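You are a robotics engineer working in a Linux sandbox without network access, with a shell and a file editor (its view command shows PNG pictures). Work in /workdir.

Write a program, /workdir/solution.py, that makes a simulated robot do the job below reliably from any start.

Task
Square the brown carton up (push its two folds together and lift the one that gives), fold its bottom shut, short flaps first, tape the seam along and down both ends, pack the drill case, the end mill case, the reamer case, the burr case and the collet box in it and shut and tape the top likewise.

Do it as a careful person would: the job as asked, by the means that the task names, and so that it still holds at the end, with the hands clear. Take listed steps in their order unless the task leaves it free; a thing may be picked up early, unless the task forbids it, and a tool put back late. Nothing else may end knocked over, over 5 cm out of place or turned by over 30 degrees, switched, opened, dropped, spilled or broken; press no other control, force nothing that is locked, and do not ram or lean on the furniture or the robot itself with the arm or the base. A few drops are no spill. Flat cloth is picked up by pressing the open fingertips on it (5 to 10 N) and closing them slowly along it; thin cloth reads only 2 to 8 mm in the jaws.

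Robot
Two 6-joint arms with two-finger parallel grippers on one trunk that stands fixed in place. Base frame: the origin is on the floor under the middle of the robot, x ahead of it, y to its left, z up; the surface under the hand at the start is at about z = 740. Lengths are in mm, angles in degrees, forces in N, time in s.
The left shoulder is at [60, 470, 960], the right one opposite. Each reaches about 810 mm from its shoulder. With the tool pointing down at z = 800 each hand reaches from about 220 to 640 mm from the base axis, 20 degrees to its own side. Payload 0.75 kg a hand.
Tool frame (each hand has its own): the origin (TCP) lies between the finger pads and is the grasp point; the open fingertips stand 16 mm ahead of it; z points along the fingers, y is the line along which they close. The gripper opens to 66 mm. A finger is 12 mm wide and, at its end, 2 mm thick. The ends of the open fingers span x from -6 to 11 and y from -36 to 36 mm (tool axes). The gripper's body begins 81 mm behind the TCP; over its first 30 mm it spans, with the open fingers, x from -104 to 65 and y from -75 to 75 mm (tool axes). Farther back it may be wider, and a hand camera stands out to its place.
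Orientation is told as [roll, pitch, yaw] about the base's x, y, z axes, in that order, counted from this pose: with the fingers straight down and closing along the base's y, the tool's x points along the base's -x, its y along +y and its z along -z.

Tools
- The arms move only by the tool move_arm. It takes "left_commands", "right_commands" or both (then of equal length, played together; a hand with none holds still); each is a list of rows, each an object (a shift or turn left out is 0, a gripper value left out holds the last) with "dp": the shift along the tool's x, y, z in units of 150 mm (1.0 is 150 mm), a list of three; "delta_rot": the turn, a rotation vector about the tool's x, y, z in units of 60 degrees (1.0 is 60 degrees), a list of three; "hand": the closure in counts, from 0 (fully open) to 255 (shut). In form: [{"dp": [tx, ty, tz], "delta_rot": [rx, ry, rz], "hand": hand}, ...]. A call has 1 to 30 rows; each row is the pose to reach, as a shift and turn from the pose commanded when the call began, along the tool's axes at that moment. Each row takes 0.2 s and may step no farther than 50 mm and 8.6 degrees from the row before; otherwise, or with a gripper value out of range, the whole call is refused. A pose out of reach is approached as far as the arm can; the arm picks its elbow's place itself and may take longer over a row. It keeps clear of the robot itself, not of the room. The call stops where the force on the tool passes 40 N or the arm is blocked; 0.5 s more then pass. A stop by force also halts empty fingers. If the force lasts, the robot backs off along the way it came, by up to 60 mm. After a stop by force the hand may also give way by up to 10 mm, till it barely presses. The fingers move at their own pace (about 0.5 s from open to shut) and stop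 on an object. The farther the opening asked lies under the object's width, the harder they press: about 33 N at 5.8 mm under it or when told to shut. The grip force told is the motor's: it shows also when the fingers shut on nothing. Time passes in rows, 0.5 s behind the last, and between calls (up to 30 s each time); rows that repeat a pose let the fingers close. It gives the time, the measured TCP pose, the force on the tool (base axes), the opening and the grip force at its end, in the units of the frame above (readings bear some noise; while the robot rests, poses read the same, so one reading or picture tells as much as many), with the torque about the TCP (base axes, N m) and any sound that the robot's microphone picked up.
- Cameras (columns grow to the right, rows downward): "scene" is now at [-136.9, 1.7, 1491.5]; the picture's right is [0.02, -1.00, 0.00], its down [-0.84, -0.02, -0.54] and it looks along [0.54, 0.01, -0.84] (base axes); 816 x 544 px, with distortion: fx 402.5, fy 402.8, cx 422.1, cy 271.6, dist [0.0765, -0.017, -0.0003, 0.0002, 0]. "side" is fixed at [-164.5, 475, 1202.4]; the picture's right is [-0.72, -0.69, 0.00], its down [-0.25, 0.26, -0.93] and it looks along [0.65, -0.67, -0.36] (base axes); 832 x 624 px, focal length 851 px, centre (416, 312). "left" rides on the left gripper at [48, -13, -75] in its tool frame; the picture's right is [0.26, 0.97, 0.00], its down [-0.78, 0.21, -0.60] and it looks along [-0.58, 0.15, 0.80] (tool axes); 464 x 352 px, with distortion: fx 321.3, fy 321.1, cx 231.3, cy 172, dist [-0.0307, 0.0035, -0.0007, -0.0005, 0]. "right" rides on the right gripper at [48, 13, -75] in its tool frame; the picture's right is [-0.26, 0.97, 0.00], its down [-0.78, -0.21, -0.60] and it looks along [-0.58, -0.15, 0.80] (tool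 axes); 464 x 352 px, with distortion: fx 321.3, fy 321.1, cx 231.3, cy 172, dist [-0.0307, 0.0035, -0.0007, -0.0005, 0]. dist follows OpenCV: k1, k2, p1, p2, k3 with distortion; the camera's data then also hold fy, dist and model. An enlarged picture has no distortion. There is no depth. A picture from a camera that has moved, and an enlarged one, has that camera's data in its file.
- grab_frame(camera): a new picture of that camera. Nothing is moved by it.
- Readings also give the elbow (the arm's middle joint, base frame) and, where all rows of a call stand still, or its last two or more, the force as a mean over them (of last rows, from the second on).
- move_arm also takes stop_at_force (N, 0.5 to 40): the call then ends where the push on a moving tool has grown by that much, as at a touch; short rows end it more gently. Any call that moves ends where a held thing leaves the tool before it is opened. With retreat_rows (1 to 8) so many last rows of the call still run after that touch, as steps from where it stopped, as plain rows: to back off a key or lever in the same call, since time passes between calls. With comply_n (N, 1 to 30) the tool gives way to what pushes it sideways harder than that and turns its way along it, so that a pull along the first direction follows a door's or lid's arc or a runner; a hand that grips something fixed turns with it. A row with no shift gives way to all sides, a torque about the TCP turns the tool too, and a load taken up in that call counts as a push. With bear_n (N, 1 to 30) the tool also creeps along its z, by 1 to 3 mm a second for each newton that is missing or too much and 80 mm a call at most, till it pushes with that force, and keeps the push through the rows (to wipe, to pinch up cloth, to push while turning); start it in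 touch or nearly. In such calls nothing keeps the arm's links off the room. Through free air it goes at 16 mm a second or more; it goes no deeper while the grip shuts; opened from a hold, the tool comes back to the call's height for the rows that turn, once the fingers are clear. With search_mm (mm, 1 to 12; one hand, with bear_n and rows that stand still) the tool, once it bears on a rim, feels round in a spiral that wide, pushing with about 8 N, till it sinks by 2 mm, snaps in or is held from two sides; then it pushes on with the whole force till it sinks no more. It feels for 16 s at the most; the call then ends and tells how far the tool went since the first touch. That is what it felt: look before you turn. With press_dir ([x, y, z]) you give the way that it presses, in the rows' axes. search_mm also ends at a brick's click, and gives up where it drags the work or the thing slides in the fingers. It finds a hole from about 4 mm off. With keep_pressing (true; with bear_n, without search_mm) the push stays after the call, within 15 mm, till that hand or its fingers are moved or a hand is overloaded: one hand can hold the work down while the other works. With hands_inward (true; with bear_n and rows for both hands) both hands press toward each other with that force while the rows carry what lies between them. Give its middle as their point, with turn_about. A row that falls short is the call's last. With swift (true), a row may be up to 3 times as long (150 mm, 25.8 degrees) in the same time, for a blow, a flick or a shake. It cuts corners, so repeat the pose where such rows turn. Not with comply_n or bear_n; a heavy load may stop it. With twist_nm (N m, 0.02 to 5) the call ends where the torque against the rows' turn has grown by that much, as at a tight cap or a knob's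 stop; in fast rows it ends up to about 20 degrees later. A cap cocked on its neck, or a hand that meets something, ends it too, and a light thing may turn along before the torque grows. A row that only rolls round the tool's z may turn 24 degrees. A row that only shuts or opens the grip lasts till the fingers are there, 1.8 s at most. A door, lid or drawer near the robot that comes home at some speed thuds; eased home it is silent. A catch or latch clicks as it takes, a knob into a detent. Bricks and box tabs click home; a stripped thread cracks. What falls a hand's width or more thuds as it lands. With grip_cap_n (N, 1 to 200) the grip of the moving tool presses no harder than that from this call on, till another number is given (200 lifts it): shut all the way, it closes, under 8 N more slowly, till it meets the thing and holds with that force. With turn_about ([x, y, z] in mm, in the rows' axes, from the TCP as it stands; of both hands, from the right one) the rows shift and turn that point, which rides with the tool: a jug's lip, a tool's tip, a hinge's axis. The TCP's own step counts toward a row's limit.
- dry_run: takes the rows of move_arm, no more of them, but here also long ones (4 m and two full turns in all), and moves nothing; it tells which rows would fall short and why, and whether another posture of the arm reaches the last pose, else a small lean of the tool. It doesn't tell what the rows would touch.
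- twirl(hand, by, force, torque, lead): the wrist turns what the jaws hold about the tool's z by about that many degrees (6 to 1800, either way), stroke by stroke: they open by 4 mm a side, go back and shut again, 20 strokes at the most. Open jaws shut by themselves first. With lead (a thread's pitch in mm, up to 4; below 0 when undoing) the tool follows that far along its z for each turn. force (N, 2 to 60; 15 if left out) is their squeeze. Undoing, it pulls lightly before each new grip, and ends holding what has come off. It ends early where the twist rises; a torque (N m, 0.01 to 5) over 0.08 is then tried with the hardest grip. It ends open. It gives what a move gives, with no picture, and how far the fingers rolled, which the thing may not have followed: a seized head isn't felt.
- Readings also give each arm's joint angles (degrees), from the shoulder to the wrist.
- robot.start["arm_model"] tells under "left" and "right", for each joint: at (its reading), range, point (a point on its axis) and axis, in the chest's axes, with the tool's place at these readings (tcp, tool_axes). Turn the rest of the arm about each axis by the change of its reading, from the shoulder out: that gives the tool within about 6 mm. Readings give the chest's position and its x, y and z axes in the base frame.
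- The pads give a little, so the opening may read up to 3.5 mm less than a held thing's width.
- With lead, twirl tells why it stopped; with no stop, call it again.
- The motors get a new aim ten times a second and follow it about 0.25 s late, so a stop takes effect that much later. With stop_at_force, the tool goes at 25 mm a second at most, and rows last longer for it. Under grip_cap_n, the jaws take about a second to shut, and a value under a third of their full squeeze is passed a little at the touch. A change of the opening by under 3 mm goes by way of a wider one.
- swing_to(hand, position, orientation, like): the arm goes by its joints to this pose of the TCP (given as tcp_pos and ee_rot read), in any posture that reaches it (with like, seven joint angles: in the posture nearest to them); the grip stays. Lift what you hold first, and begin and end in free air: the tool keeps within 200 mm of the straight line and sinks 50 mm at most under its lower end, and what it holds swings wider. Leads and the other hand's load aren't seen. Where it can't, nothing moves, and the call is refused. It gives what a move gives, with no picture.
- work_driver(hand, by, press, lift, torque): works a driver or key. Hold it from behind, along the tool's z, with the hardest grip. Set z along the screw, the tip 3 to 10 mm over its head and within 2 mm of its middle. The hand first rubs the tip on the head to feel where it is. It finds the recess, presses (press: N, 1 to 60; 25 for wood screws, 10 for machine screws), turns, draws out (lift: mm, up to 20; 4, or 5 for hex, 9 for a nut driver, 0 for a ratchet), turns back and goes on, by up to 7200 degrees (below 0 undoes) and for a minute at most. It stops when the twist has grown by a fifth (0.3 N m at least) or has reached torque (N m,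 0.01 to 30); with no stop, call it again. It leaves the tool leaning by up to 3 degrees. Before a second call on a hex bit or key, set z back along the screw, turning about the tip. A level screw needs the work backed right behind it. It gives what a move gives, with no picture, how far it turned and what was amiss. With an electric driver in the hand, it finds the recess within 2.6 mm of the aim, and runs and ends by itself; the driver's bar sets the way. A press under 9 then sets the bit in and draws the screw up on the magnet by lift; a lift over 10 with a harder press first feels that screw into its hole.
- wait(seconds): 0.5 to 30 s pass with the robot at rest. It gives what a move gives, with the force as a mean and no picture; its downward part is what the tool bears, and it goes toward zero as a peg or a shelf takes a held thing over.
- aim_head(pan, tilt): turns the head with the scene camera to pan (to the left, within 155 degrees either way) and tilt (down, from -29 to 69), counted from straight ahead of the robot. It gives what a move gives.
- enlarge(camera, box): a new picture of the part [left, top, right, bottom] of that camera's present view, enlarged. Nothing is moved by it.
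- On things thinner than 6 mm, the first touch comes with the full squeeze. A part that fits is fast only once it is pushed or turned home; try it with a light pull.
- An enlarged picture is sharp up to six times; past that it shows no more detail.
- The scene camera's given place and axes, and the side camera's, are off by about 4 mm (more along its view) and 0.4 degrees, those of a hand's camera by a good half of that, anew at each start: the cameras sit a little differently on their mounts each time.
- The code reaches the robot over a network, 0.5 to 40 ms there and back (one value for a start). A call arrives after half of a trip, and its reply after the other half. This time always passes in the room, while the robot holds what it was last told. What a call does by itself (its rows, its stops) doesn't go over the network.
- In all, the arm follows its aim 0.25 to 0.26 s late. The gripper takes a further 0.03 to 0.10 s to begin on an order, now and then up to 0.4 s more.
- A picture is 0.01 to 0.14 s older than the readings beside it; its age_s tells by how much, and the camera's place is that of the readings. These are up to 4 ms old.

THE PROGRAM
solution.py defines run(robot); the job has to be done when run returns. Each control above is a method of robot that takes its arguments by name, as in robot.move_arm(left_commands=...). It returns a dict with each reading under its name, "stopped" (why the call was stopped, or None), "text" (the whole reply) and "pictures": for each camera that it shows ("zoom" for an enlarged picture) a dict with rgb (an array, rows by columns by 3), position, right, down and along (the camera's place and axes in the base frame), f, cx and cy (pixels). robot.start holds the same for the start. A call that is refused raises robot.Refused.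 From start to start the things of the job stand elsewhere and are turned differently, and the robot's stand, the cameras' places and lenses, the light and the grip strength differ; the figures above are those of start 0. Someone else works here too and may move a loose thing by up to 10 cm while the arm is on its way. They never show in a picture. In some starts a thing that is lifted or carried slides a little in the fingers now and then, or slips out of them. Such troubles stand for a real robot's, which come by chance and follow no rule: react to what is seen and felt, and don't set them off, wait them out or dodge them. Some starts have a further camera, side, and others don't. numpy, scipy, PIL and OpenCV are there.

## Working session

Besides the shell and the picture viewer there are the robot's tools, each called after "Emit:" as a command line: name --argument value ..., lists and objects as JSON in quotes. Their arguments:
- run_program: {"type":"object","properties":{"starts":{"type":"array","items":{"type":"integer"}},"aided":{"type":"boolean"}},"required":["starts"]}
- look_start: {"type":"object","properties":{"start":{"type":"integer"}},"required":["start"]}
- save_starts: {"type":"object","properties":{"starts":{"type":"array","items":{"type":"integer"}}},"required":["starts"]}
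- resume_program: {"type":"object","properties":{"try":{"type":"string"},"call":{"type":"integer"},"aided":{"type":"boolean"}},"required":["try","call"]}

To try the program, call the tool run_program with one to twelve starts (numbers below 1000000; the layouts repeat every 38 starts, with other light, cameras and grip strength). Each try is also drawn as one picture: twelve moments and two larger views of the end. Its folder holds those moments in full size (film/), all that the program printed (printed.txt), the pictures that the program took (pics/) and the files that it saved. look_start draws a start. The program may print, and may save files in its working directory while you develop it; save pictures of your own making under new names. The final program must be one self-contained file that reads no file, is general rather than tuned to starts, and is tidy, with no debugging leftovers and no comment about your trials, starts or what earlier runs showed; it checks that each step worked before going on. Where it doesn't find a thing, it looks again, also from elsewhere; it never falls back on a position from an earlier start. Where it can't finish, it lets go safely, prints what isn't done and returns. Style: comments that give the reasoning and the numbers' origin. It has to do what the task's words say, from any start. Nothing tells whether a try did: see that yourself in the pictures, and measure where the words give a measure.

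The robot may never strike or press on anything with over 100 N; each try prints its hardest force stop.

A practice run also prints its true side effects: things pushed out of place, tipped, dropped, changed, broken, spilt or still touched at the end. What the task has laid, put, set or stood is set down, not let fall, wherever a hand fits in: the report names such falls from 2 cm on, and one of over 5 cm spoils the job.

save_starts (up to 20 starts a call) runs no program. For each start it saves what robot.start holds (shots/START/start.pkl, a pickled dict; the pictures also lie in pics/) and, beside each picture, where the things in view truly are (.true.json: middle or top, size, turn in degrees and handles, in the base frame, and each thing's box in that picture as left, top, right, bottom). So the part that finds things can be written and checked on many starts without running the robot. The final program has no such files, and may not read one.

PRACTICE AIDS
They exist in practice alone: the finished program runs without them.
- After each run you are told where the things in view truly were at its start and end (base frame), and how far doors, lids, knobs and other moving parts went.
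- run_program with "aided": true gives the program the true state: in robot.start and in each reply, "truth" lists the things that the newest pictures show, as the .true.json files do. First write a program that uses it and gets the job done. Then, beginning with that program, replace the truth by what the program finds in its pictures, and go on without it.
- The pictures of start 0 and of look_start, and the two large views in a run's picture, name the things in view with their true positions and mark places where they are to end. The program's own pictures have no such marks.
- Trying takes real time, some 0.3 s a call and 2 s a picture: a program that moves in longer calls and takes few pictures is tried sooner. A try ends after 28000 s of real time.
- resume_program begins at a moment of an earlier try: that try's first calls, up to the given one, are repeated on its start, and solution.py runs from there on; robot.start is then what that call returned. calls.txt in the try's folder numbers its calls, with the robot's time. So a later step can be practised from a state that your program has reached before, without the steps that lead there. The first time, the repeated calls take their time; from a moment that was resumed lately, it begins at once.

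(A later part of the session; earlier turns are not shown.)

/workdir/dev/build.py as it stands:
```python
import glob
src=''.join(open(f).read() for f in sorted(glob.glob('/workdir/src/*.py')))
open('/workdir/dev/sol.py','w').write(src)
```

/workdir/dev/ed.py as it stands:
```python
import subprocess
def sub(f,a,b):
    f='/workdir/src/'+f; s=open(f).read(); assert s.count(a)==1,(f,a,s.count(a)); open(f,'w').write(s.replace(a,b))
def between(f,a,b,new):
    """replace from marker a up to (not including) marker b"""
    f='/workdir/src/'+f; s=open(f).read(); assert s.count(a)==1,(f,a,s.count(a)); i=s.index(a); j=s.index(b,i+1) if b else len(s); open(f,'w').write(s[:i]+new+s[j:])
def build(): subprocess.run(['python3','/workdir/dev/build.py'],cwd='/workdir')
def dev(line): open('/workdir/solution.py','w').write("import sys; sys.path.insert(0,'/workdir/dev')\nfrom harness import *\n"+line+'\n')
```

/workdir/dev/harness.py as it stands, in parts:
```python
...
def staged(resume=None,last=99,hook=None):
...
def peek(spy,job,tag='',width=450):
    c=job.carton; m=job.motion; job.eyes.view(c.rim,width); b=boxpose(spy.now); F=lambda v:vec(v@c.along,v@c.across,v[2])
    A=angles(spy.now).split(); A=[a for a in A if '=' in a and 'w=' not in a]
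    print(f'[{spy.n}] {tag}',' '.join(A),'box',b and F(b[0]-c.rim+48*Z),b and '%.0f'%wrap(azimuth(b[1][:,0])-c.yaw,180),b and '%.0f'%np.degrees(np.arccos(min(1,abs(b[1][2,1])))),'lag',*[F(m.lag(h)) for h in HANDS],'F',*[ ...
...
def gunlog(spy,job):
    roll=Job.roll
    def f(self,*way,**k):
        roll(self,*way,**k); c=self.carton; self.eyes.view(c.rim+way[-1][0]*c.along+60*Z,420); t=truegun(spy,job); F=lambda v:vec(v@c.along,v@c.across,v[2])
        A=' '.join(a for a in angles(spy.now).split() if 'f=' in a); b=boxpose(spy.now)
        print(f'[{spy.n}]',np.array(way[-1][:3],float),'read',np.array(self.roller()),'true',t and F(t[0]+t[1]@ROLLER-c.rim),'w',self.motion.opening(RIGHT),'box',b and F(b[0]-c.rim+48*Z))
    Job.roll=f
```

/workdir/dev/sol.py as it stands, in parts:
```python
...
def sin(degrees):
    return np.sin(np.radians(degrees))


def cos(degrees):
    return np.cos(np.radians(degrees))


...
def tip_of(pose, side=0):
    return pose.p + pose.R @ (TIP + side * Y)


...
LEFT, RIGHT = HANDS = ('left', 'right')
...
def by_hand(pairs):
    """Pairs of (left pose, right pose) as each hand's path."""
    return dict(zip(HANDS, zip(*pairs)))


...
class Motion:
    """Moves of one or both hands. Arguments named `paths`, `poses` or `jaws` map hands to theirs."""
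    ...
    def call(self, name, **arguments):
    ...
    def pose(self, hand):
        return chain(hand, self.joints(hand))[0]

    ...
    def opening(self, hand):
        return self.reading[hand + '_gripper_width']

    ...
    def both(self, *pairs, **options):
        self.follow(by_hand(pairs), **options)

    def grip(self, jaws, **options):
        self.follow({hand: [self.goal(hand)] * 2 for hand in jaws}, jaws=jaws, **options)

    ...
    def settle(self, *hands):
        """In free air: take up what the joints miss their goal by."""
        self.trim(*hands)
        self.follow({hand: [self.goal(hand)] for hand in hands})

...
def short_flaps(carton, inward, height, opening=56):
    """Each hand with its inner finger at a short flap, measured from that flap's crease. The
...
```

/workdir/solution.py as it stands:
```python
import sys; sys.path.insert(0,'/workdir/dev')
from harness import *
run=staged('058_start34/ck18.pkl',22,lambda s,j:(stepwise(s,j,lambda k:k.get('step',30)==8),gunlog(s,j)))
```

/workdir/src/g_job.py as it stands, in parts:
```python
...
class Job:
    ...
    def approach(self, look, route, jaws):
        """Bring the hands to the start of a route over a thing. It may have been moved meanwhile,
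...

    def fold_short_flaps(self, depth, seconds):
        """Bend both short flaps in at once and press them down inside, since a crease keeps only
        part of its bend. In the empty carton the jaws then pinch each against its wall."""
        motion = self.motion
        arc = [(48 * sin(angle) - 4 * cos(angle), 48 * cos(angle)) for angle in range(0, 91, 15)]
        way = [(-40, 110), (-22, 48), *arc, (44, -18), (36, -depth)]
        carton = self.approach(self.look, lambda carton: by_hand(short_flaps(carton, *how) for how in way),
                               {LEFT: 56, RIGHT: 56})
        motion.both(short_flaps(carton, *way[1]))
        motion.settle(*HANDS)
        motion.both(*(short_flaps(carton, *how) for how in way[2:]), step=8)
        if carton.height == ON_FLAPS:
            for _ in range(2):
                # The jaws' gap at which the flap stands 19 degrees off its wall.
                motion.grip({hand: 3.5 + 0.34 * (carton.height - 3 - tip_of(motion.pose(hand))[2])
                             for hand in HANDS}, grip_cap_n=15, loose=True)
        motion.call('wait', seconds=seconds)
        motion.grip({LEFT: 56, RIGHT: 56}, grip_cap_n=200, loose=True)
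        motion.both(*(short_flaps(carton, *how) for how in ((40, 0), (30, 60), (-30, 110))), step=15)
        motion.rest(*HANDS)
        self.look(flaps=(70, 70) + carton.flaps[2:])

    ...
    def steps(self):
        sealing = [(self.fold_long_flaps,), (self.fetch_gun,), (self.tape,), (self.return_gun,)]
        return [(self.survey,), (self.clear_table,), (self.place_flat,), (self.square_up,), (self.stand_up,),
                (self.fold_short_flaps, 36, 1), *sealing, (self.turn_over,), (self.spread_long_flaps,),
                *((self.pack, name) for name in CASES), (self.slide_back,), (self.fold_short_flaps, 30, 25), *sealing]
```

```bash
cd /workdir/dev; cat ../runs/060_start34/log.txt | cut -c1-230; rm -f ../view/s.png; python3 p.py 060_start34 0 99 4 2>&1 | tail -3; ls ../runs/060_start34/pics | head -40; cat p.py q.py
```

```text
[509]  bbf=90 btf=-55.8 fbf=90 ftf=-58.5 ltf=74.2 rbf=89.7 rtf=78.8 box [ 0.8 -6.4 -0.1] 0 0 lag [ 3.8 -0.1 -7.8] [ 0.3  3.6 -3.1] F 4 4
[511]  bbf=90 btf=-52.2 fbf=90 ftf=-54.4 ltf=74.2 rbf=89.7 rtf=78.8 box [ 0.8 -6.4 -0.1] 0 0 lag [ 3.7  1.5 -5.6] [ 0.1  2.9 -1.7] F 2 2
[513]  bbf=90 btf=-47.5 fbf=90 ftf=-49.3 ltf=74.2 rbf=89.7 rtf=78.8 box [ 0.8 -6.4 -0.1] 0 0 lag [ 1.4  4.6 -2.6] [ 0.3  1.7 -1.2] F 1 1
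[515]  bbf=90 btf=-39.4 fbf=90 ftf=-41.4 ltf=74.2 rbf=89.7 rtf=78.8 box [ 0.8 -6.4 -0.1] 0 0 lag [ 0.3  4.8 -1.6] [ 0.9  2.6 -1. ] F 1 1
[517]  bbf=90 btf=-33.3 fbf=90 ftf=-33 ltf=74.2 rbf=89.7 rtf=78.8 box [ 0.8 -6.4 -0.1] 0 0 lag [ 0.3  5.2 -0.9] [1.1 1.7 0.2] F 1 1
[519]  bbf=90 btf=-25.5 fbf=90 ftf=-24.5 ltf=74.2 rbf=89.7 rtf=78.8 box [ 0.8 -6.4 -0.1] 0 0 lag [ 0.3  5.3 -0.7] [ 1.2  1.9 -0.1] F 2 1
[521]  bbf=90 btf=-17.4 fbf=90 ftf=-10.2 ltf=74.2 rbf=89.7 rtf=78.8 box [ 0.8 -6.4 -0.1] 0 0 lag [-0.1  0.9 -1.4] [ 1.   2.  -0.8] F 3 1
[523]  btf=-9.8 fbf=90 ftf=0.7 lbf=89.7 ltf=74.2 rbf=89.7 rtf=78.8 box [ 0.8 -6.4 -0. ] 0 0 lag [ 0.2  0.5 -3.2] [ 0.4  1.  -2.4] F 3 1
[525]  btf=-0.4 fbf=90 ftf=2.3 lbf=89.7 ltf=74.2 rbf=89.7 rtf=78.8 box [ 0.9 -6.3 -0. ] 0 0 lag [ 2.1  8.9 -3.5] [-0.2  1.  -3.5] F 3 1
[527]  btf=0.2 fbf=90 ftf=2.5 lbf=89.7 ltf=74.2 rbf=89.7 rtf=78.8 box [ 0.9 -6.   0. ] 1 0 lag [ 1.   7.7 -2.4] [-0.7  1.5 -3.9] F 4 1
[529]  btf=0.6 fbf=90 ftf=2.6 lbf=89.7 ltf=74.2 rbf=89.7 rtf=78.8 box [ 1.1 -5.5 -0. ] 1 0 lag [ 0.7  7.9 -2.1] [-0.7  1.5 -3.9] F 5 1
[531]  btf=12.2 fbf=90 ftf=8.4 lbf=89.7 ltf=74.5 rbf=89.7 rtf=79.2 box [ 1.2 -1.1  0. ] 3 0 lag [ 0.7  5.4 -5.9] [-1.2  0.  -2. ] F 6 1
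[533]  btf=12.3 fbf=90 ftf=8.5 lbf=89.7 ltf=74.6 rbf=89.7 rtf=79.3 box [ 1.2 -1.1  0. ] 3 0 lag [ 1.6  5.1 -6.6] [-0.6  0.7 -2.5] F 7 1
[535]  btf=12.4 fbf=90 ftf=8.8 lbf=89.7 ltf=74.7 rbf=89.7 rtf=79.4 box [ 1.2 -1.1  0. ] 3 0 lag [ 2.3  4.6 -7.6] [-0.6  0.7 -2.5] F 8 1
[537]  btf=13 fbf=90 ftf=9.1 lbf=89.7 ltf=74.9 rbf=89.7 rtf=79.5 box [-0.4 -6.1  0. ] 6 0 lag [ 4.1 18.5 -7.5] [ 3.3 -2.9 -4.8] F 9 1
[539]  btf=13.3 fbf=90 ftf=9.4 lbf=89.7 ltf=75.3 rbf=89.7 rtf=79.7 box [-0.5 -6.2  0. ] 5 0 lag [ 4.9 19.  -8.1] [ 3.8 -1.8 -4.6] F 12 3
  [540] NOTE  stopped in row 3 (left hand): the arm was blocked; the commanded pose is now the measured one
Traceback (most recent call last):
  File "/workdir/dev/harness.py", line 60, in run
    try: step(*args)
         ~~~~^^^^^^^
  File "/workdir/dev/sol.py", line 1650, in fold_long_flaps
    pushes = motion.bend(partial(long_flaps, carton), np.arange(90, first(carton), -10)[::-1], vec(4, 4))
  File "/workdir/dev/sol.py", line 392, in bend
    self.both(pair, step=8)
    ~~~~~~~~~^^^^^^^^^^^^^^
sol.Trouble: stopped in row 3 (left hand): the arm was blocked; the commanded pose is now the measured one
== [541] FAILED t=1063 cpu=8 heard 
    [437.0, -18.0, 790.0] -35.0 90 btf=13.2 bw=90.6 fbf=90 ftf=8.4 lbf=89.7 ltf=75.7 lw=89.4 rbf=89.7 rtf=79.9 rw=89.4
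    true [394.  -81.7 790. ] yaw -34.6 up [0. 0. 1.] th 89.4 | seen [388.2 -86.9 139.5   0.7 838.   70.   70.  -65.  -60. ]
    ims=list(ims); ims+=[0*ims[0]]*(-len(ims)%cols); Image.fromarray(np.vstack([np.hstack(ims[i:i+cols]) for i in range(0,len(ims),cols)])).save('/workdir/view/s.png')
                           ~~~^^^
IndexError: list index out of range
564_zoom.json
564_zoom.png
565_zoom.json
565_zoom.png
568_zoom.json
568_zoom.png
572_zoom.json
572_zoom.png
574_zoom.json
574_zoom.png
576_zoom.json
576_zoom.png
578_zoom.json
578_zoom.png
580_zoom.json
580_zoom.png
582_zoom.json
582_zoom.png
584_zoom.json
584_zoom.png
586_zoom.json
586_zoom.png
588_zoom.json
588_zoom.png
590_zoom.json
590_zoom.png
592_zoom.json
592_zoom.png
594_zoom.json
594_zoom.png
596_zoom.json
596_zoom.png
598_zoom.json
598_zoom.png
600_zoom.json
600_zoom.png
602_zoom.json
602_zoom.png
604_zoom.json
604_zoom.png
"""p.py RUN first last [cols]: the program's zoom pictures between two call numbers"""
from tv import *
P=[p for p in runpics(sys.argv[1]) if int(sys.argv[2])<=p[0]<=int(sys.argv[3])]; cols=int(sys.argv[4]) if sys.argv[4:] else 3; w=1500//cols if cols>2 else 640; ims=[]
for n,pic,*_ in P:
    im=cv2.resize(pic['rgb'],(w,w*2//3),interpolation=cv2.INTER_AREA); cv2.putText(im,str(n),(4,18),0,.6,(255,0,255),2); ims.append(im)
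sheet(ims,cols)
"""q.py RUN n n n ... [-c cols]: chosen zoom pictures"""
from tv import *
a=sys.argv[2:]; cols=3
if '-c' in a: cols=int(a[a.index('-c')+1]); a=a[:a.index('-c')]
P={n:p for n,p,*_ in runpics(sys.argv[1])}; ims=[]; w=min(640,1440//cols)
for n in map(int,a):
    n=min(P,key=lambda k:abs(k-n)); im=cv2.resize(P[n]['rgb'],(w,w*2//3),interpolation=cv2.INTER_AREA); cv2.putText(im,str(n),(4,18),0,.6,(255,0,255),2); ims.append(im)
sheet(ims,cols)
```

```bash
cd /workdir/dev; python3 q.py 060_start34 510 524 528 532 538 541 -c 3
```

```text
(no output)
```

View /workdir/view/s.png

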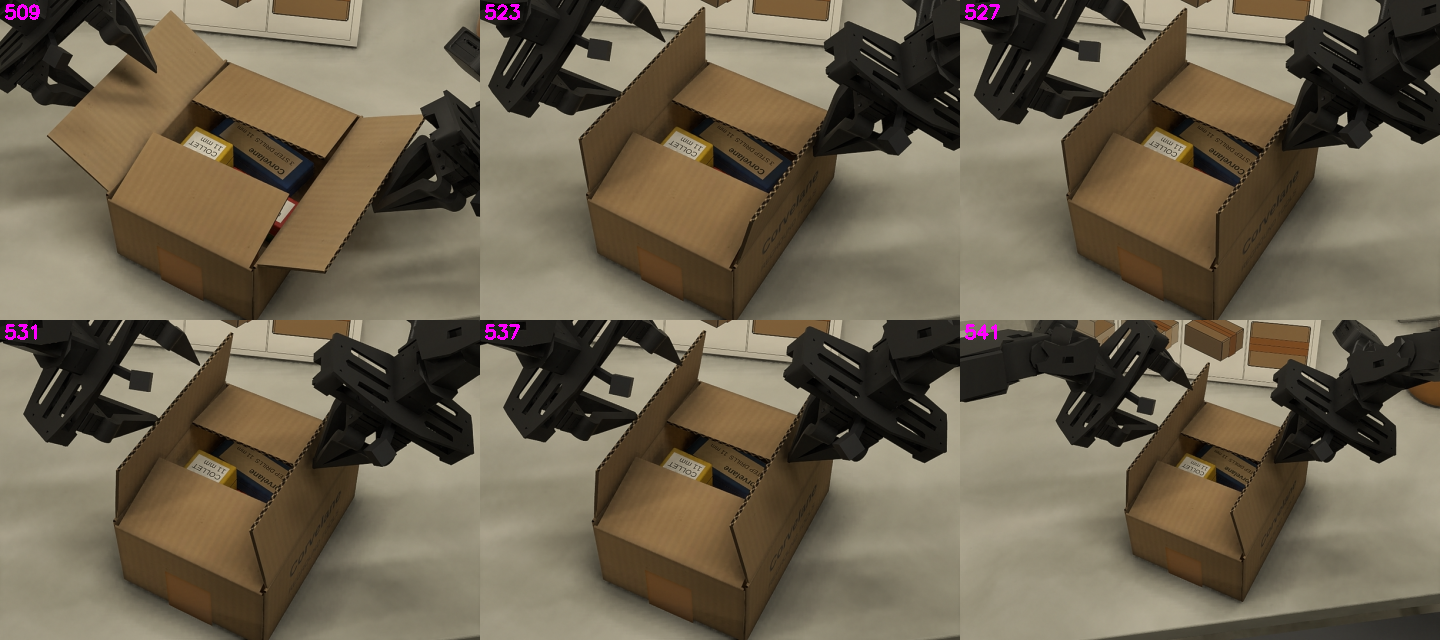

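```bash
cd /workdir/runs; grep -A1 -h "fold_short_flaps" */log.txt | grep -v File | cut -c1-200 | head -60; grep -l "fold_long_flaps\[\]" */log.txt; cat 058_start34/log.txt | tail -32 | cut -c1-200
```

```text
== [125] 5 fold_short_flaps[36, 1] t=318 cpu=45 heard 
    [327.0, -141.0, 864.0] -39.0 90 bbf=-1.4 fbf=-1.4 rbf=102.6 rw=87.4
--
== [501] 18 fold_short_flaps[30, 25] t=1029 cpu=103 heard 
    [439.0, -23.0, 790.0] -41.0 90 btf=-69.7 ftf=-63.4 rtf=79.5
047_start34/log.txt
048_start34/log.txt
049_start34/log.txt
== [337] 10 turn_over[] t=666 cpu=7 heard 
    [428.0, 5.0, 790.0] -89.0 90 ftf=0.5 ltf=0
    true [351.6   2.3 789.7] yaw -88.5 up [-0.  0.  1.] th 90 | seen [354.2  -0.2  90.5   2.  838.    0.    0.    0.    0. ]
== [358] 11 spread_long_flaps[] t=706 cpu=13 heard 
    [427.0, 4.0, 790.0] -89.0 90 btf=-70.6 ftf=-69.5 lbf=89.7 ltf=0 lw=87.9
    true [350.5   0.  790. ] yaw -89.2 up [ 0. -0.  1.] th 87.9 | seen [347.1  -1.3  90.8   1.8 838.    0.    0.  -65.  -65. ]
== [375] 12 pack['drill case'] t=742 cpu=17 heard 
    [403.0, 30.0, 790.0] -76.0 90 ltf=0
== [392] 13 pack['end mill case'] t=774 cpu=21 heard 
    [403.0, 30.0, 790.0] -76.0 90 ltf=0
== [410] 14 pack['reamer case'] t=810 cpu=25 heard 
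    [403.0, 30.0, 790.0] -76.0 90 ftf=-63.4 ltf=0 lw=87.9
    true [328.9   8.9 789.8] yaw -76.0 up [-0.  0.  1.] th 87.9 | seen [326.    6.2 103.9   1.  838.    0.    0.  -65.  -50. ]
== [431] 15 pack['burr case'] t=850 cpu=35 heard 
    [403.0, 30.0, 790.0] -76.0 90 ftf=-63.4 ltf=0 lw=87.9
    true [328.9   8.9 789.8] yaw -76.0 up [-0.  0.  1.] th 87.9 | seen [327.1   6.9 102.9   0.2 838.    0.    0.  -65.  -50. ]
== [452] 16 pack['collet box'] t=890 cpu=45 heard 
    [403.0, 30.0, 790.0] -76.0 90 ltf=0
== [479] 17 slide_back[] t=939 cpu=72 heard 
    [439.0, -23.0, 790.0] -41.0 90 btf=-69.7 rtf=-0
    true [389.6 -83.1 790.2] yaw -39.9 up [ 0. -0.  1.] th 90 | seen [390.  -87.7 138.9  -1.1 838.    0.    0.  -65.  -50. ]
== [501] 18 fold_short_flaps[30, 25] t=1029 cpu=103 heard 
    [439.0, -23.0, 790.0] -41.0 90 btf=-69.7 ftf=-63.4 rtf=79.5
    true [389.6 -82.9 790. ] yaw -39.8 up [ 0. -0.  1.] th 90 | seen [388.4 -85.5 139.5   0.  838.   70.   70.  -65.  -55. ]
```

```bash
cd /workdir/dev; python3 - <<'E'
from ed import *
between('g_job.py',"    def fold_short_flaps(","        motion.grip({LEFT: 56, RIGHT: 56}, grip_cap_n=200, loose=True)",'''    def fold_short_flaps(self, off_wall):
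        """Bend both short flaps in at once, press them down inside, and pinch each till it stands
        `off_wall` degrees from its wall. The crease springs back by 57 degrees from there, and
        a short flap that stays over 5 degrees up would jam the long ones with its edges."""
        motion = self.motion
        arc = [(48 * sin(angle) - 4 * cos(angle), 48 * cos(angle)) for angle in range(0, 91, 15)]
        way = [(-40, 110), (-22, 48), *arc, (44, -18), (36, -36)]
        carton = self.approach(self.look, lambda carton: by_hand(short_flaps(carton, *how) for how in way),
                               {LEFT: 56, RIGHT: 56})
        motion.both(short_flaps(carton, *way[1]))
        motion.settle(*HANDS)
        motion.both(*(short_flaps(carton, *how) for how in way[2:]), step=8)
        for _ in range(2):
            depths = {hand: carton.height - 3 - tip_of(motion.pose(hand))[2] for hand in HANDS}
            motion.grip({hand: 3.5 + depth * sin(off_wall) / cos(off_wall) for hand, depth in depths.items()},
                        grip_cap_n=15, loose=True)
        motion.call('wait', seconds=1)
''')
sub('g_job.py',"(self.fold_short_flaps, 36, 1)","(self.fold_short_flaps, 19)")
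sub('g_job.py',"(self.fold_short_flaps, 30, 25)","(self.fold_short_flaps, 31)")
build()
open('/workdir/dev/harness.py','a').write('''
def griplog(spy,job):
    g=Motion.grip
    def f(self,jaws,**k):
        g(self,jaws,**k)
        if len(jaws)==2: peek(spy,job,'grip %s read %s'%(np.array(list(jaws.values())),[self.opening(h) for h in HANDS]))
    Motion.grip=f
''')
dev("run=staged('058_start34/ck17.pkl',22,lambda s,j:(griplog(s,j),gunlog(s,j)))")
E
```

```text
(no output)
```

Emit:
resume_program --try "058_start34" --call 479 --aided true

```text
start 34: the program ran to its end; ended at 1312 s after 204 calls; force stops 0; side effects: none; picture: runs/061_start34/film.png
truly, at the start (base frame, mm): brown carton middle [416.0, -64.0, 742.0], turned -77.0 degrees; drill case middle [472.0, 144.0, 751.0], turned -87.0 degrees; brown carton inside top [375.0, -74.0, 818.0], turned -77.0 degrees; end mill case middle [502.0, 323.0, 752.0], turned -127.0 degrees; reamer case middle [638.0, 231.0, 753.0], turned 14.0 degrees; burr case middle [320.0, 191.0, 750.0], turned -66.0 degrees; collet box middle [614.0, 320.0, 764.0], turned -37.0 degrees; brown carton left bottom flap middle [330.0, -58.0, 748.0], turned to 0.0 degrees (shut 90.0, open 0.0); brown carton front bottom flap middle [332.0, -84.0, 742.0], turned to 0.0 degrees (shut 90.0, open 0.0); brown carton back bottom flap middle [366.0, -230.0, 751.0], turned to 0.0 degrees (shut 90.0, open 0.0); brown carton left wall middle [411.0, -40.0, 748.0], turned to 2.0 degrees (shut 90.0, open 0.0); brown carton back wall middle [450.0, -210.0, 751.0], turned to 178.0 degrees (shut 90.0, open 0.0); brown carton left top flap middle [491.0, -21.0, 748.0], turned to 0.0 degrees (shut 90.0, open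 0.0); brown carton front top flap middle [500.0, -45.0, 742.0], turned to 0.0 degrees (shut 90.0, open 0.0); brown carton back top flap middle [534.0, -191.0, 751.0], turned to 0.0 degrees (shut 90.0, open 0.0)
truly, at the end (base frame, mm): brown carton middle [439.0, -22.0, 790.0], turned -40.0 degrees; drill case middle [451.0, -112.0, 758.0], turned 39.0 degrees; end mill case middle [354.0, -39.0, 759.0], turned -131.0 degrees; reamer case middle [390.0, -79.0, 756.0], turned 47.0 degrees; burr case middle [371.0, -97.0, 779.0], turned -135.0 degrees; collet box middle [418.0, -49.0, 793.0], turned 48.0 degrees
truly, parts that move: brown carton left bottom flap turns from 90 (shut) to 0 (open) degrees: 0 at the start, 0 to 92.2 on the way, 89.7 at the end; brown carton front bottom flap turns from 90 (shut) to 0 (open) degrees: 0 at the start, 0 to 90 on the way, 90 at the end; brown carton back bottom flap turns from 90 (shut) to 0 (open) degrees: 0 at the start, 0 to 90.4 on the way, 90 at the end; brown carton left wall turns from 90 (shut) to 0 (open) degrees: 2 at the start, 2 to 88.8 on the way, 88.7 at the end; brown carton back wall turns from 90 (shut) to 0 (open) degrees: 178 at the start, 91.2 to 178 on the way, 91.3 at the end; brown carton left top flap turns from 90 (shut) to 0 (open) degrees: 0 at the start, 0 to 145.1 on the way, 90 at the end; brown carton front top flap turns from 90 (shut) to 0 (open) degrees: 0 at the start, -122 to 90.3 on the way, 90.3 at the end; brown carton back top flap turns from 90 (shut) to 0 (open) degrees: 0 at the start, -122.1 to 90.3 on the way, 89.8 at the end
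```

```bash
cd /workdir/dev; cat ../runs/061_start34/log.txt | cut -c1-200
```

```text
[497] grip [24.8 27.5] read [28.3, 29.7] bbf=90 btf=-68.9 fbf=90 lbf=89.7 ltf=145.1 rbf=89.7 rtf=147.9 box [ 3.3 -3.1  0. ] 0 0 lag [ 3.2  0.4 -3.4] [-6.7  1.3  1. ] F 0 0
[499] grip [26.5 29.2] read [28.3, 30.3] bbf=90 btf=-68.9 fbf=90 lbf=89.7 ltf=145.1 rbf=89.7 rtf=147.7 box [ 3.5 -3.3 -0. ] 0 0 lag [ 3.4  0.3 -3.9] [-7.   1.2  1.8] F 0 0
[502] grip [56 56] read [55.5, 56.5] bbf=90 btf=-68.9 fbf=90 lbf=89.7 ltf=129.7 rbf=89.7 rtf=137.2 box [ 3.5 -3.3 -0. ] 0 0 lag [ 4.7  0.9 -4.1] [-4.5  1.1  1.8] F 0 0
== [506] 18 fold_short_flaps[31] t=1007 cpu=34 heard 
    [438.0, -24.0, 790.0] -41.0 90 btf=-68.9 ftf=-63.4 rtf=86.6
    true [389.  -83.9 790. ] yaw -39.4 up [ 0. -0.  1.] th 90 | seen [388.1 -85.9 139.5   0.9 838.   70.   70.  -65.  -55. ]
== [535] 19 fold_long_flaps[] t=1053 cpu=40 heard 
    [439.0, -23.0, 790.0] -40.0 90 bbf=90 btf=90.1 bw=91.2 fbf=90 ftf=90.3 lbf=89.7 ltf=90 lw=88.8 rtf=90 rw=88.8
    true [391.  -82.5 789.9] yaw -40.1 up [ 0. -0.  1.] th 88.8 | seen [388.9 -86.4 139.5   0.3 838.   70.   70.  -65.  -60. ]
== [546] 20 fetch_gun[] t=1070 cpu=42 heard 
    [439.0, -22.0, 790.0] -40.0 90 bbf=90 btf=90.1 bw=91.2 fbf=90 ftf=90.3 lbf=89.7 ltf=90 lw=88.8 rtf=90
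    true [390.7 -82.2 789.8] yaw -40.1 up [ 0. -0.  1.] th 88.8 | seen [388.9 -86.4 139.5   0.3 838.   70.   70.  -65.  -60. ]
[550] [-170.   20.  285.] read [-167.9   26.1] true [-167.2  -32.6   19.2] w 21.7 box [ 1.4 -4.4 -0.2]
[553] [-150.  -55.  282.] read [-146.1  -48.3] true [-148.5   -6.   -48. ] w 21.7 box [ 1.4 -4.4 -0.2]
  [555] NOTE heard: rip, snap, rip None
[556] [-116.  -25.  282.] read [-100.1  -27.6] true [-113.3   -0.6  -31.7] w 22.3 box [ 1.4 -4.4 -0.2]
  [557] NOTE heard: rip, rip, rip None
[558] [-88.  14. 279.] read [-74.6  12.8] true [-74.6   1.3  14. ] w 21.4 box [ 1.7 -4.6 -0.1]
  [559] NOTE heard: rip, rip None
[560] [-20.  14. 276.] read [-7.8 11. ] true [-7.8  3.8 13.7] w 21.4 box [ 1.7 -4.6 -0.1]
  [564] NOTE heard: rip, rip, rip None
  [565] NOTE heard: rip, rip None
[566] [ 65.  11. 208.] read [74.8  2.9] true [74.2  3.9 11.7] w 22.2 box [ 1.6 -4.7 -0.1]
[568] [ 69.    2.9 208. ] read [78.7 -0.5] true [73.6  0.7 13.5] w 22.4 box [ 1.7 -4.7 -0.1]
[570] [ 73.    2.9 208. ] read [79.6 -1.5] true [75.   2.4 12.5] w 22.4 box [ 1.7 -4.7 -0.1]
[572] [ 77.    2.9 208. ] read [83.7 -1.1] true [79.3  0.  12.5] w 22.4 box [ 1.7 -4.7 -0.1]
[574] [ 81.    2.9 208. ] read [88.8 -1.4] true [84.4  1.3 12.3] w 22.6 box [ 1.7 -4.7 -0.1]
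  [575] NOTE heard: rip None
[576] [ 85.    2.9 208. ] read [92.  -1.3] true [88.   1.6 12.3] w 22.6 box [ 1.7 -4.7 -0.1]
[578] [ 89.    2.9 208. ] read [97.5 -1.6] true [92.2  1.9 12.5] w 22.6 box [ 1.7 -4.7 -0.1]
[580] [ 93.    2.9 208. ] read [100.1  -2. ] true [95.7  2.3 12.5] w 22.6 box [ 1.7 -4.7 -0.1]
[582] [ 97.    2.9 208. ] read [105.2  -2. ] true [101.    1.9  11.4] w 22.6 box [ 1.7 -4.7 -0.1]
[584] [101.    2.9 208. ] read [121.2 -15.2] true [126.4   7.3 -16.3] w 21.7 box [ 1.7 -4.7 -0.1]
  [585] NOTE heard: rip, snap, rip None
[586] [101.  -55.1 208. ] read [105.7 -64.8] true [117.    6.4 -74. ] w 22.2 box [ 1.6 -4.7 -0.1]
[588] [150.7 -59.8 250. ] read [141.8 -66.2] true [154.7  -0.6 -67.2] w 22.2 box [ 1.6 -4.7 -0.1]
  [589] NOTE heard: snap None
[590] [150.  60. 255.] read [144.6  52.8] true [155.6  -1.3  53.8] w 22.2 box [ 1.6 -4.7 -0.1]
[594] [-130.   60.  285.] read [-130.8   61.1] true [-128.     0.5   62.3] w 22.0 box [ 1.6 -4.7 -0.1]
[596] [-170.   20.  285.] read [-170.3   20.4] true [-165.     1.3   22.7] w 22.0 box [ 1.6 -4.7 -0.1]
[599] [-150.  -55.  282.] read [-148.8  -64.9] true [-145.8    7.3  -62.1] w 22.0 box [ 1.6 -4.7 -0.1]
  [601] NOTE heard: rip, snap, rip None
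[602] [-116.  -25.  282.] read [-98.1 -19.4] true [-113.7   -4.6  -25.5] w 22.4 box [ 1.7 -4.7 -0.1]
  [603] NOTE heard: rip, rip None
[604] [-88.  14. 279.] read [-74.5  15. ] true [-77.    3.9  13.8] w 21.7 box [ 1.7 -4.7 -0.1]
  [605] NOTE heard: rip, rip None
[606] [-20.  14. 276.] read [-4.8 14.8] true [-6.3  3.4 13.6] w 21.7 box [ 1.8 -4.7 -0.1]
  [607] NOTE heard: rip, rip, rip None
  [608] NOTE heard: rip, rip None
[609] [ 65.   14.8 208. ] read [81.4 10.7] true [81.8  2.6 13.9] w 21.7 box [ 1.8 -4.7 -0.1]
[611] [ 69.   10.7 208. ] read [82.7 10.4] true [81.4  3.9 13.6] w 21.9 box [ 1.8 -4.7 -0.1]
[613] [ 73.   10.7 208. ] read [86.1 10. ] true [87.2  3.2 12.1] w 21.6 box [ 1.8 -4.7 -0.1]
  [614] NOTE heard: rip None
[615] [ 77.   10.7 208. ] read [89.1  9.9] true [88.4  3.3 13.6] w 21.6 box [ 1.8 -4.7 -0.1]
[617] [ 81.   10.7 208. ] read [94.3 10.5] true [95.   3.1 12.1] w 21.6 box [ 1.8 -4.7 -0.1]
[619] [ 85.   10.7 208. ] read [98.7 10.2] true [98.6  2.7 13.4] w 21.6 box [ 1.8 -4.7 -0.1]
[621] [ 89.   10.7 208. ] read [103.6   8.8] true [108.1   4.9   9.4] w 21.6 box [ 1.8 -4.7 -0.1]
[623] [ 93.   10.7 208. ] read [114.4  -0.3] true [116.1   7.6   1. ] w 22.1 box [ 1.8 -4.7 -0.1]
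  [624] NOTE heard: rip, rip, snap, rip None
[625] [ 93.  -47.3 208. ] read [106.9 -51.2] true [118.1   4.6 -62.5] w 22.2 box [ 1.7 -4.8 -0.1]
[627] [151.9 -46.2 250. ] read [147.9 -43.8] true [161.2   0.4 -46.1] w 22.2 box [ 1.7 -4.8 -0.1]
  [628] NOTE heard: snap None
[629] [150.  60. 255.] read [147.2  63.4] true [160.   -0.4  62.2] w 22.2 box [ 1.7 -4.8 -0.1]
[633] [-130.   60.  285.] read [-132.3   71.1] true [-127.1   -3.    70.5] w 21.9 box [ 1.7 -4.8 -0.1]
[635] [-170.   20.  285.] read [-171.3   30.8] true [-167.4   -1.5   29.5] w 21.9 box [ 1.7 -4.8 -0.1]
[638] [-150.  -55.  282.] read [-151.  -54.] true [-147.9    4.1  -52.7] w 21.9 box [ 1.7 -4.8 -0.1]
  [640] NOTE heard: rip, snap, rip None
[641] [-116.  -25.  282.] read [-96.9 -19.2] true [-112.4   -6.1  -25.5] w 22.5 box [ 1.7 -4.8 -0.1]
  [642] NOTE heard: rip, rip None
[643] [-88.  14. 279.] read [-72.5  15.4] true [-74.3  -1.8  14.2] w 21.6 box [ 1.8 -4.7 -0.1]
  [644] NOTE heard: rip, rip None
[645] [-20.  14. 276.] read [-4.  14.4] true [-3.1  1.3 14.6] w 21.6 box [ 1.9 -4.8 -0.1]
  [646] NOTE heard: rip, rip, rip None
  [647] NOTE heard: rip, rip None
[648] [ 65.   14.4 208. ] read [82.  10.9] true [83.5  3.7 12.1] w 21.6 box [ 1.9 -4.8 -0.1]
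[650] [ 69.   10.9 208. ] read [84.7  9.3] true [83.7  1.4 13.4] w 21.8 box [ 1.9 -4.8 -0.1]
  [651] NOTE heard: rip None
[652] [ 73.   10.9 208. ] read [88.3  8.9] true [88.   2.4 13.4] w 21.8 box [ 1.9 -4.8 -0.1]
[654] [ 77.   10.9 208. ] read [92.3  8.8] true [92.5  0.9 13.2] w 21.8 box [ 1.9 -4.8 -0.1]
[656] [ 81.   10.9 208. ] read [97.   9.1] true [97.9  0.5 12.2] w 21.8 box [ 1.9 -4.8 -0.1]
[658] [ 85.   10.9 208. ] read [103.2   8.6] true [103.9  -0.8  13.2] w 21.8 box [ 1.9 -4.8 -0.1]
[660] [ 89.   10.9 208. ] read [115.1  -1.6] true [115.3   4.5   0. ] w 21.8 box [ 1.9 -4.8 -0.1]
  [661] NOTE heard: rip, snap, rip None
[662] [ 89.  -47.1 208. ] read [102.2 -51.7] true [117.6  -3.8 -67.1] w 22.6 box [ 1.8 -4.7 -0.1]
[664] [147.2 -46.7 250. ] read [145.6 -44.9] true [167.1  -6.4 -48.6] w 22.6 box [ 1.7 -4.8 -0.1]
  [665] NOTE heard: snap None
[666] [150.  60. 255.] read [148.5  61.2] true [168.8  -6.9  60.1] w 22.6 box [ 1.7 -4.8 -0.1]
[670] [-130.   60.  285.] read [-130.4   70.2] true [-125.1   -7.7   69.1] w 22.0 box [ 1.7 -4.8 -0.1]
== [673] 21 tape[] t=1289 cpu=55 heard ripheard: rip, ripheard: ripheard: rip, snap, ripheard: snap
    [439.0, -22.0, 790.0] -40.0 90 bbf=90 btf=89.8 bw=91.3 fbf=90 ftf=90.3 ltf=90 rtf=90 rw=88.7
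    true [390.6 -81.7 789.8] yaw -40.2 up [0. 0. 1.] th 88.7 | seen [388.9 -86.4 139.5   0.3 838.   70.   70.  -65.  -60. ]
== [683] 22 return_gun[] t=1312 cpu=56 heard 
    [439.0, -22.0, 790.0] -40.0 90 
```

View /workdir/runs/061_start34/film.png

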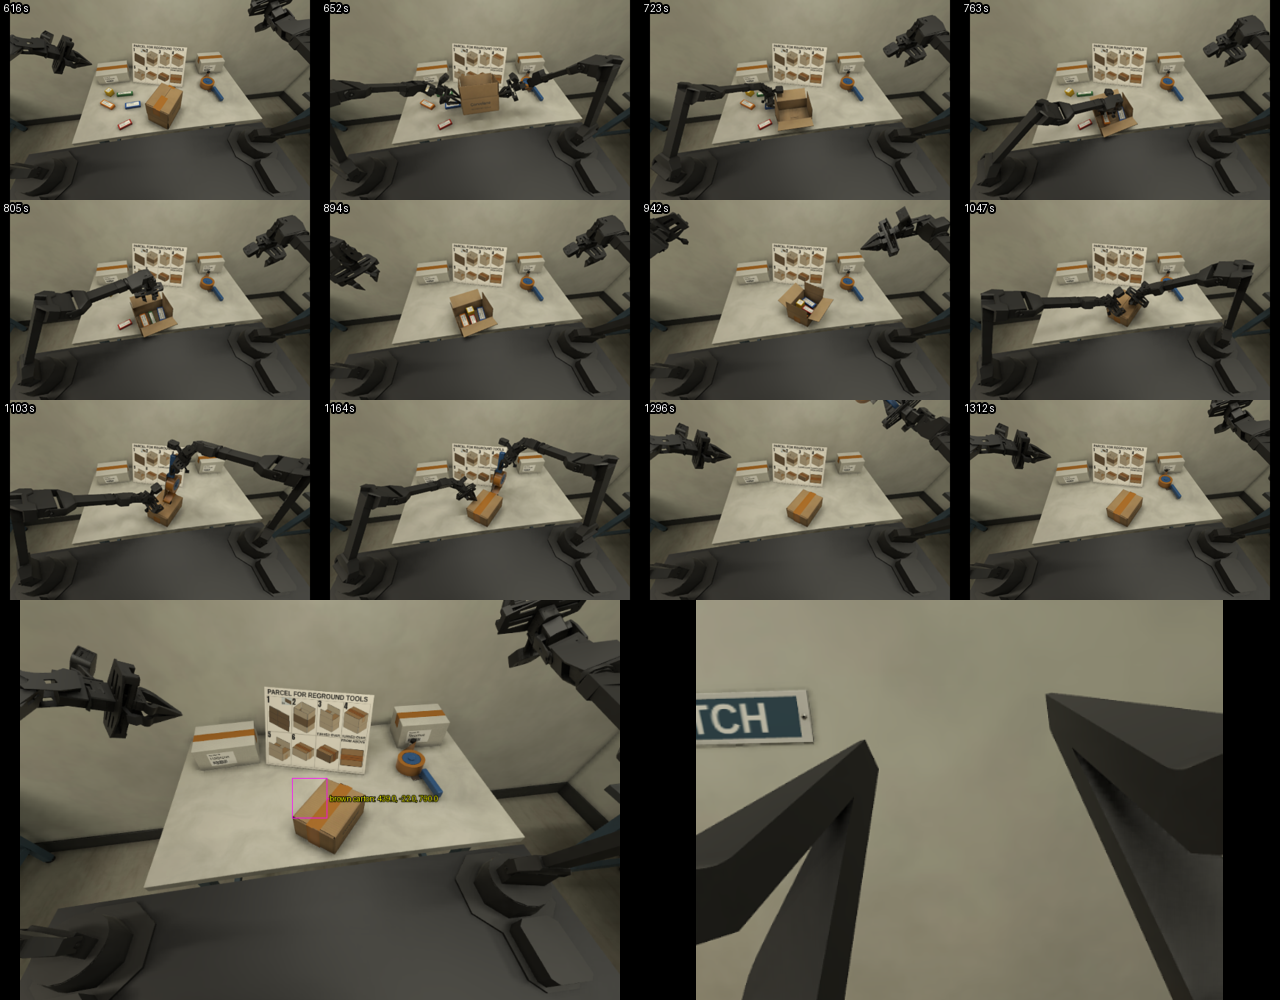

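```bash
cd /workdir/dev; cat t12.py; cat tv.py; python3 q.py 061_start34 546 590 594 629 670 683 -c 3
```

```text
from tv import *
from harness import boxpose
ims=[]
for run,n in (('052_start34',209),('054_start34',277),('053_start34',215)):
    _,pic,now,_=[p for p in runpics(run) if p[0]==n][0]; job=pickle.load(open(f'../runs/{run}/ck8.pkl','rb'))[2]; v=View(pic,job.eyes.white).remounted(job.eyes.mounting)
    c=job.carton; c=find_standing(v,job.eyes.card(v),c._replace(flaps=(90,)*4)); print(c)
    # unrolled: rows = distance along the seam and down the end, columns = across
    s=np.arange(-110,200,.5); a=np.arange(-60,60,.5); S,A=np.meshgrid(s,a)
    P=c.rim+np.minimum(S,104)[...,None]*c.along+A[...,None]*c.across+(2-np.maximum(S-104,0))[...,None]*Z
    px=np.float32(v.pixels(P.reshape(-1,3))).reshape(*S.shape,2); im=cv2.remap(pic['rgb'],px,None,cv2.INTER_CUBIC)
    for k in range(0,100,10): cv2.line(im,(2*(214+k),0),(2*(214+k),10),(255,255,255))
    st=cv2.remap(v.strength,px,None,cv2.INTER_LINEAR); print(st[100:140].mean(0)[::20]*10); print(st[20:40].mean(0)[::20]*10)
    ims+=[im,np.dstack([np.uint8(np.clip(st,0,1)*255)]*3)]
sheet(ims,2)
import sys; sys.path.insert(0,'/workdir/dev')
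from sol import *
import pickle,glob,json,time
np.set_printoptions(precision=1,suppress=True,linewidth=200)
def things(t): return {x['name']:x for x in (t['things'] if isinstance(t,dict) else t)} if t else {}
def undist(pic):
    K=np.array([[pic['f'],0,pic['cx']],[0,pic.get('fy',pic['f']),pic['cy']],[0,0,1]]); K2=np.array([[pic['f']*2,0,pic['cx']*2-400],[0,pic['f']*2,pic['cy']*2-300],[0,0,1]])
    mx,my=cv2.initUndistortRectifyMap(K,np.array(pic['dist']),None,K2,(900,600),cv2.CV_32FC1)
    o=dict(pic); o['rgb']=cv2.remap(pic['rgb'],mx,my,cv2.INTER_CUBIC); o['f']=K2[0,0]; o['cx']=K2[0,2]; o['cy']=K2[1,2]; return o
def alltruth(s):
    T={}
    for f in glob.glob(f'/workdir/shots/{s%38}/pics/*.true.json'): T.update(things(json.load(open(f))))
    return T
def flattruth(T):
    if 'brown carton' not in T: return np.full(3,np.nan)
    c=T['brown carton']; return vec(*(vec(*c['centre'])+75*heading(c['yaw']))[:2],c['yaw'])
if __name__=='__main__':
  for s in (5,15,16):
    o=pickle.load(open('runs/044_start%d/survey.pkl'%s,'rb')); T=alltruth(s); [T.update(things(x[2])) for x in o]; w=View(o[2][1]).white
    for tag,pic,_,_ in o[1:4]:
        v=View(pic,w); t0=time.time(); out=[]
        for n in CASES:
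            p=find_case(v,n)
            if p is not None: out.append((n[:4],np.r_[p[:2]-T[n]['centre'][:2],wrap(p[2]-T[n]['yaw'],90)]))
        p=find_flat(v); out.append(('flat',None if p is None else p-flattruth(T)))
        p=find_gun(v); g=T.get('blue tape gun'); out.append(('gun',None if p is None or g is None else p-vec(*g['centre'][:2],g['yaw'])))
        print(s,tag,'%.1fs'%(time.time()-t0),' '.join(f'{a}{b}' for a,b in out))
def draw(pic,v,groups,crop=None,size=(540,400)):
    im=pic['rgb'].copy(); k=1
    if crop is not None:
        c=v.pixels(crop[0])[0]; w=crop[1]*v.scale(crop[0]); k=size[0]/w; M=np.float32([[k,0,size[0]/2-k*c[0]],[0,k,size[1]/2-k*c[1]]]); im=cv2.warpAffine(im,M,size,flags=cv2.INTER_CUBIC)
    else: k=size[0]/im.shape[1]; M=np.float32([[k,0,0],[0,k,0]]); im=cv2.warpAffine(im,M,size,flags=cv2.INTER_AREA)
    for P in groups: cv2.polylines(im,[cv2.convexHull(np.int32((v.pixels(P)@M[:,:2].T+M[:,2])*16))],True,(255,0,255),1,cv2.LINE_AA,4)
    return im
def sheet(ims,cols=3):
    from PIL import Image
    ims=list(ims); ims+=[0*ims[0]]*(-len(ims)%cols); Image.fromarray(np.vstack([np.hstack(ims[i:i+cols]) for i in range(0,len(ims),cols)])).save('/workdir/view/s.png')
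def runpics(d):
    from PIL import Image
    d=glob.glob(f'/workdir/runs/{d}')[0]; o=[]
    fs=sorted(glob.glob(d+'/pics/*_zoom.png'),key=lambda f:int(f.split('/')[-1].split('_')[0])); recs=pickle.load(open(d+'/pics.pkl','rb'))
    for f,(n,pic,*rest) in zip(fs[len(fs)-len(recs):],recs): pic['rgb']=np.array(Image.open(f).convert('RGB')); o.append((n,pic,*rest))
    return o
```

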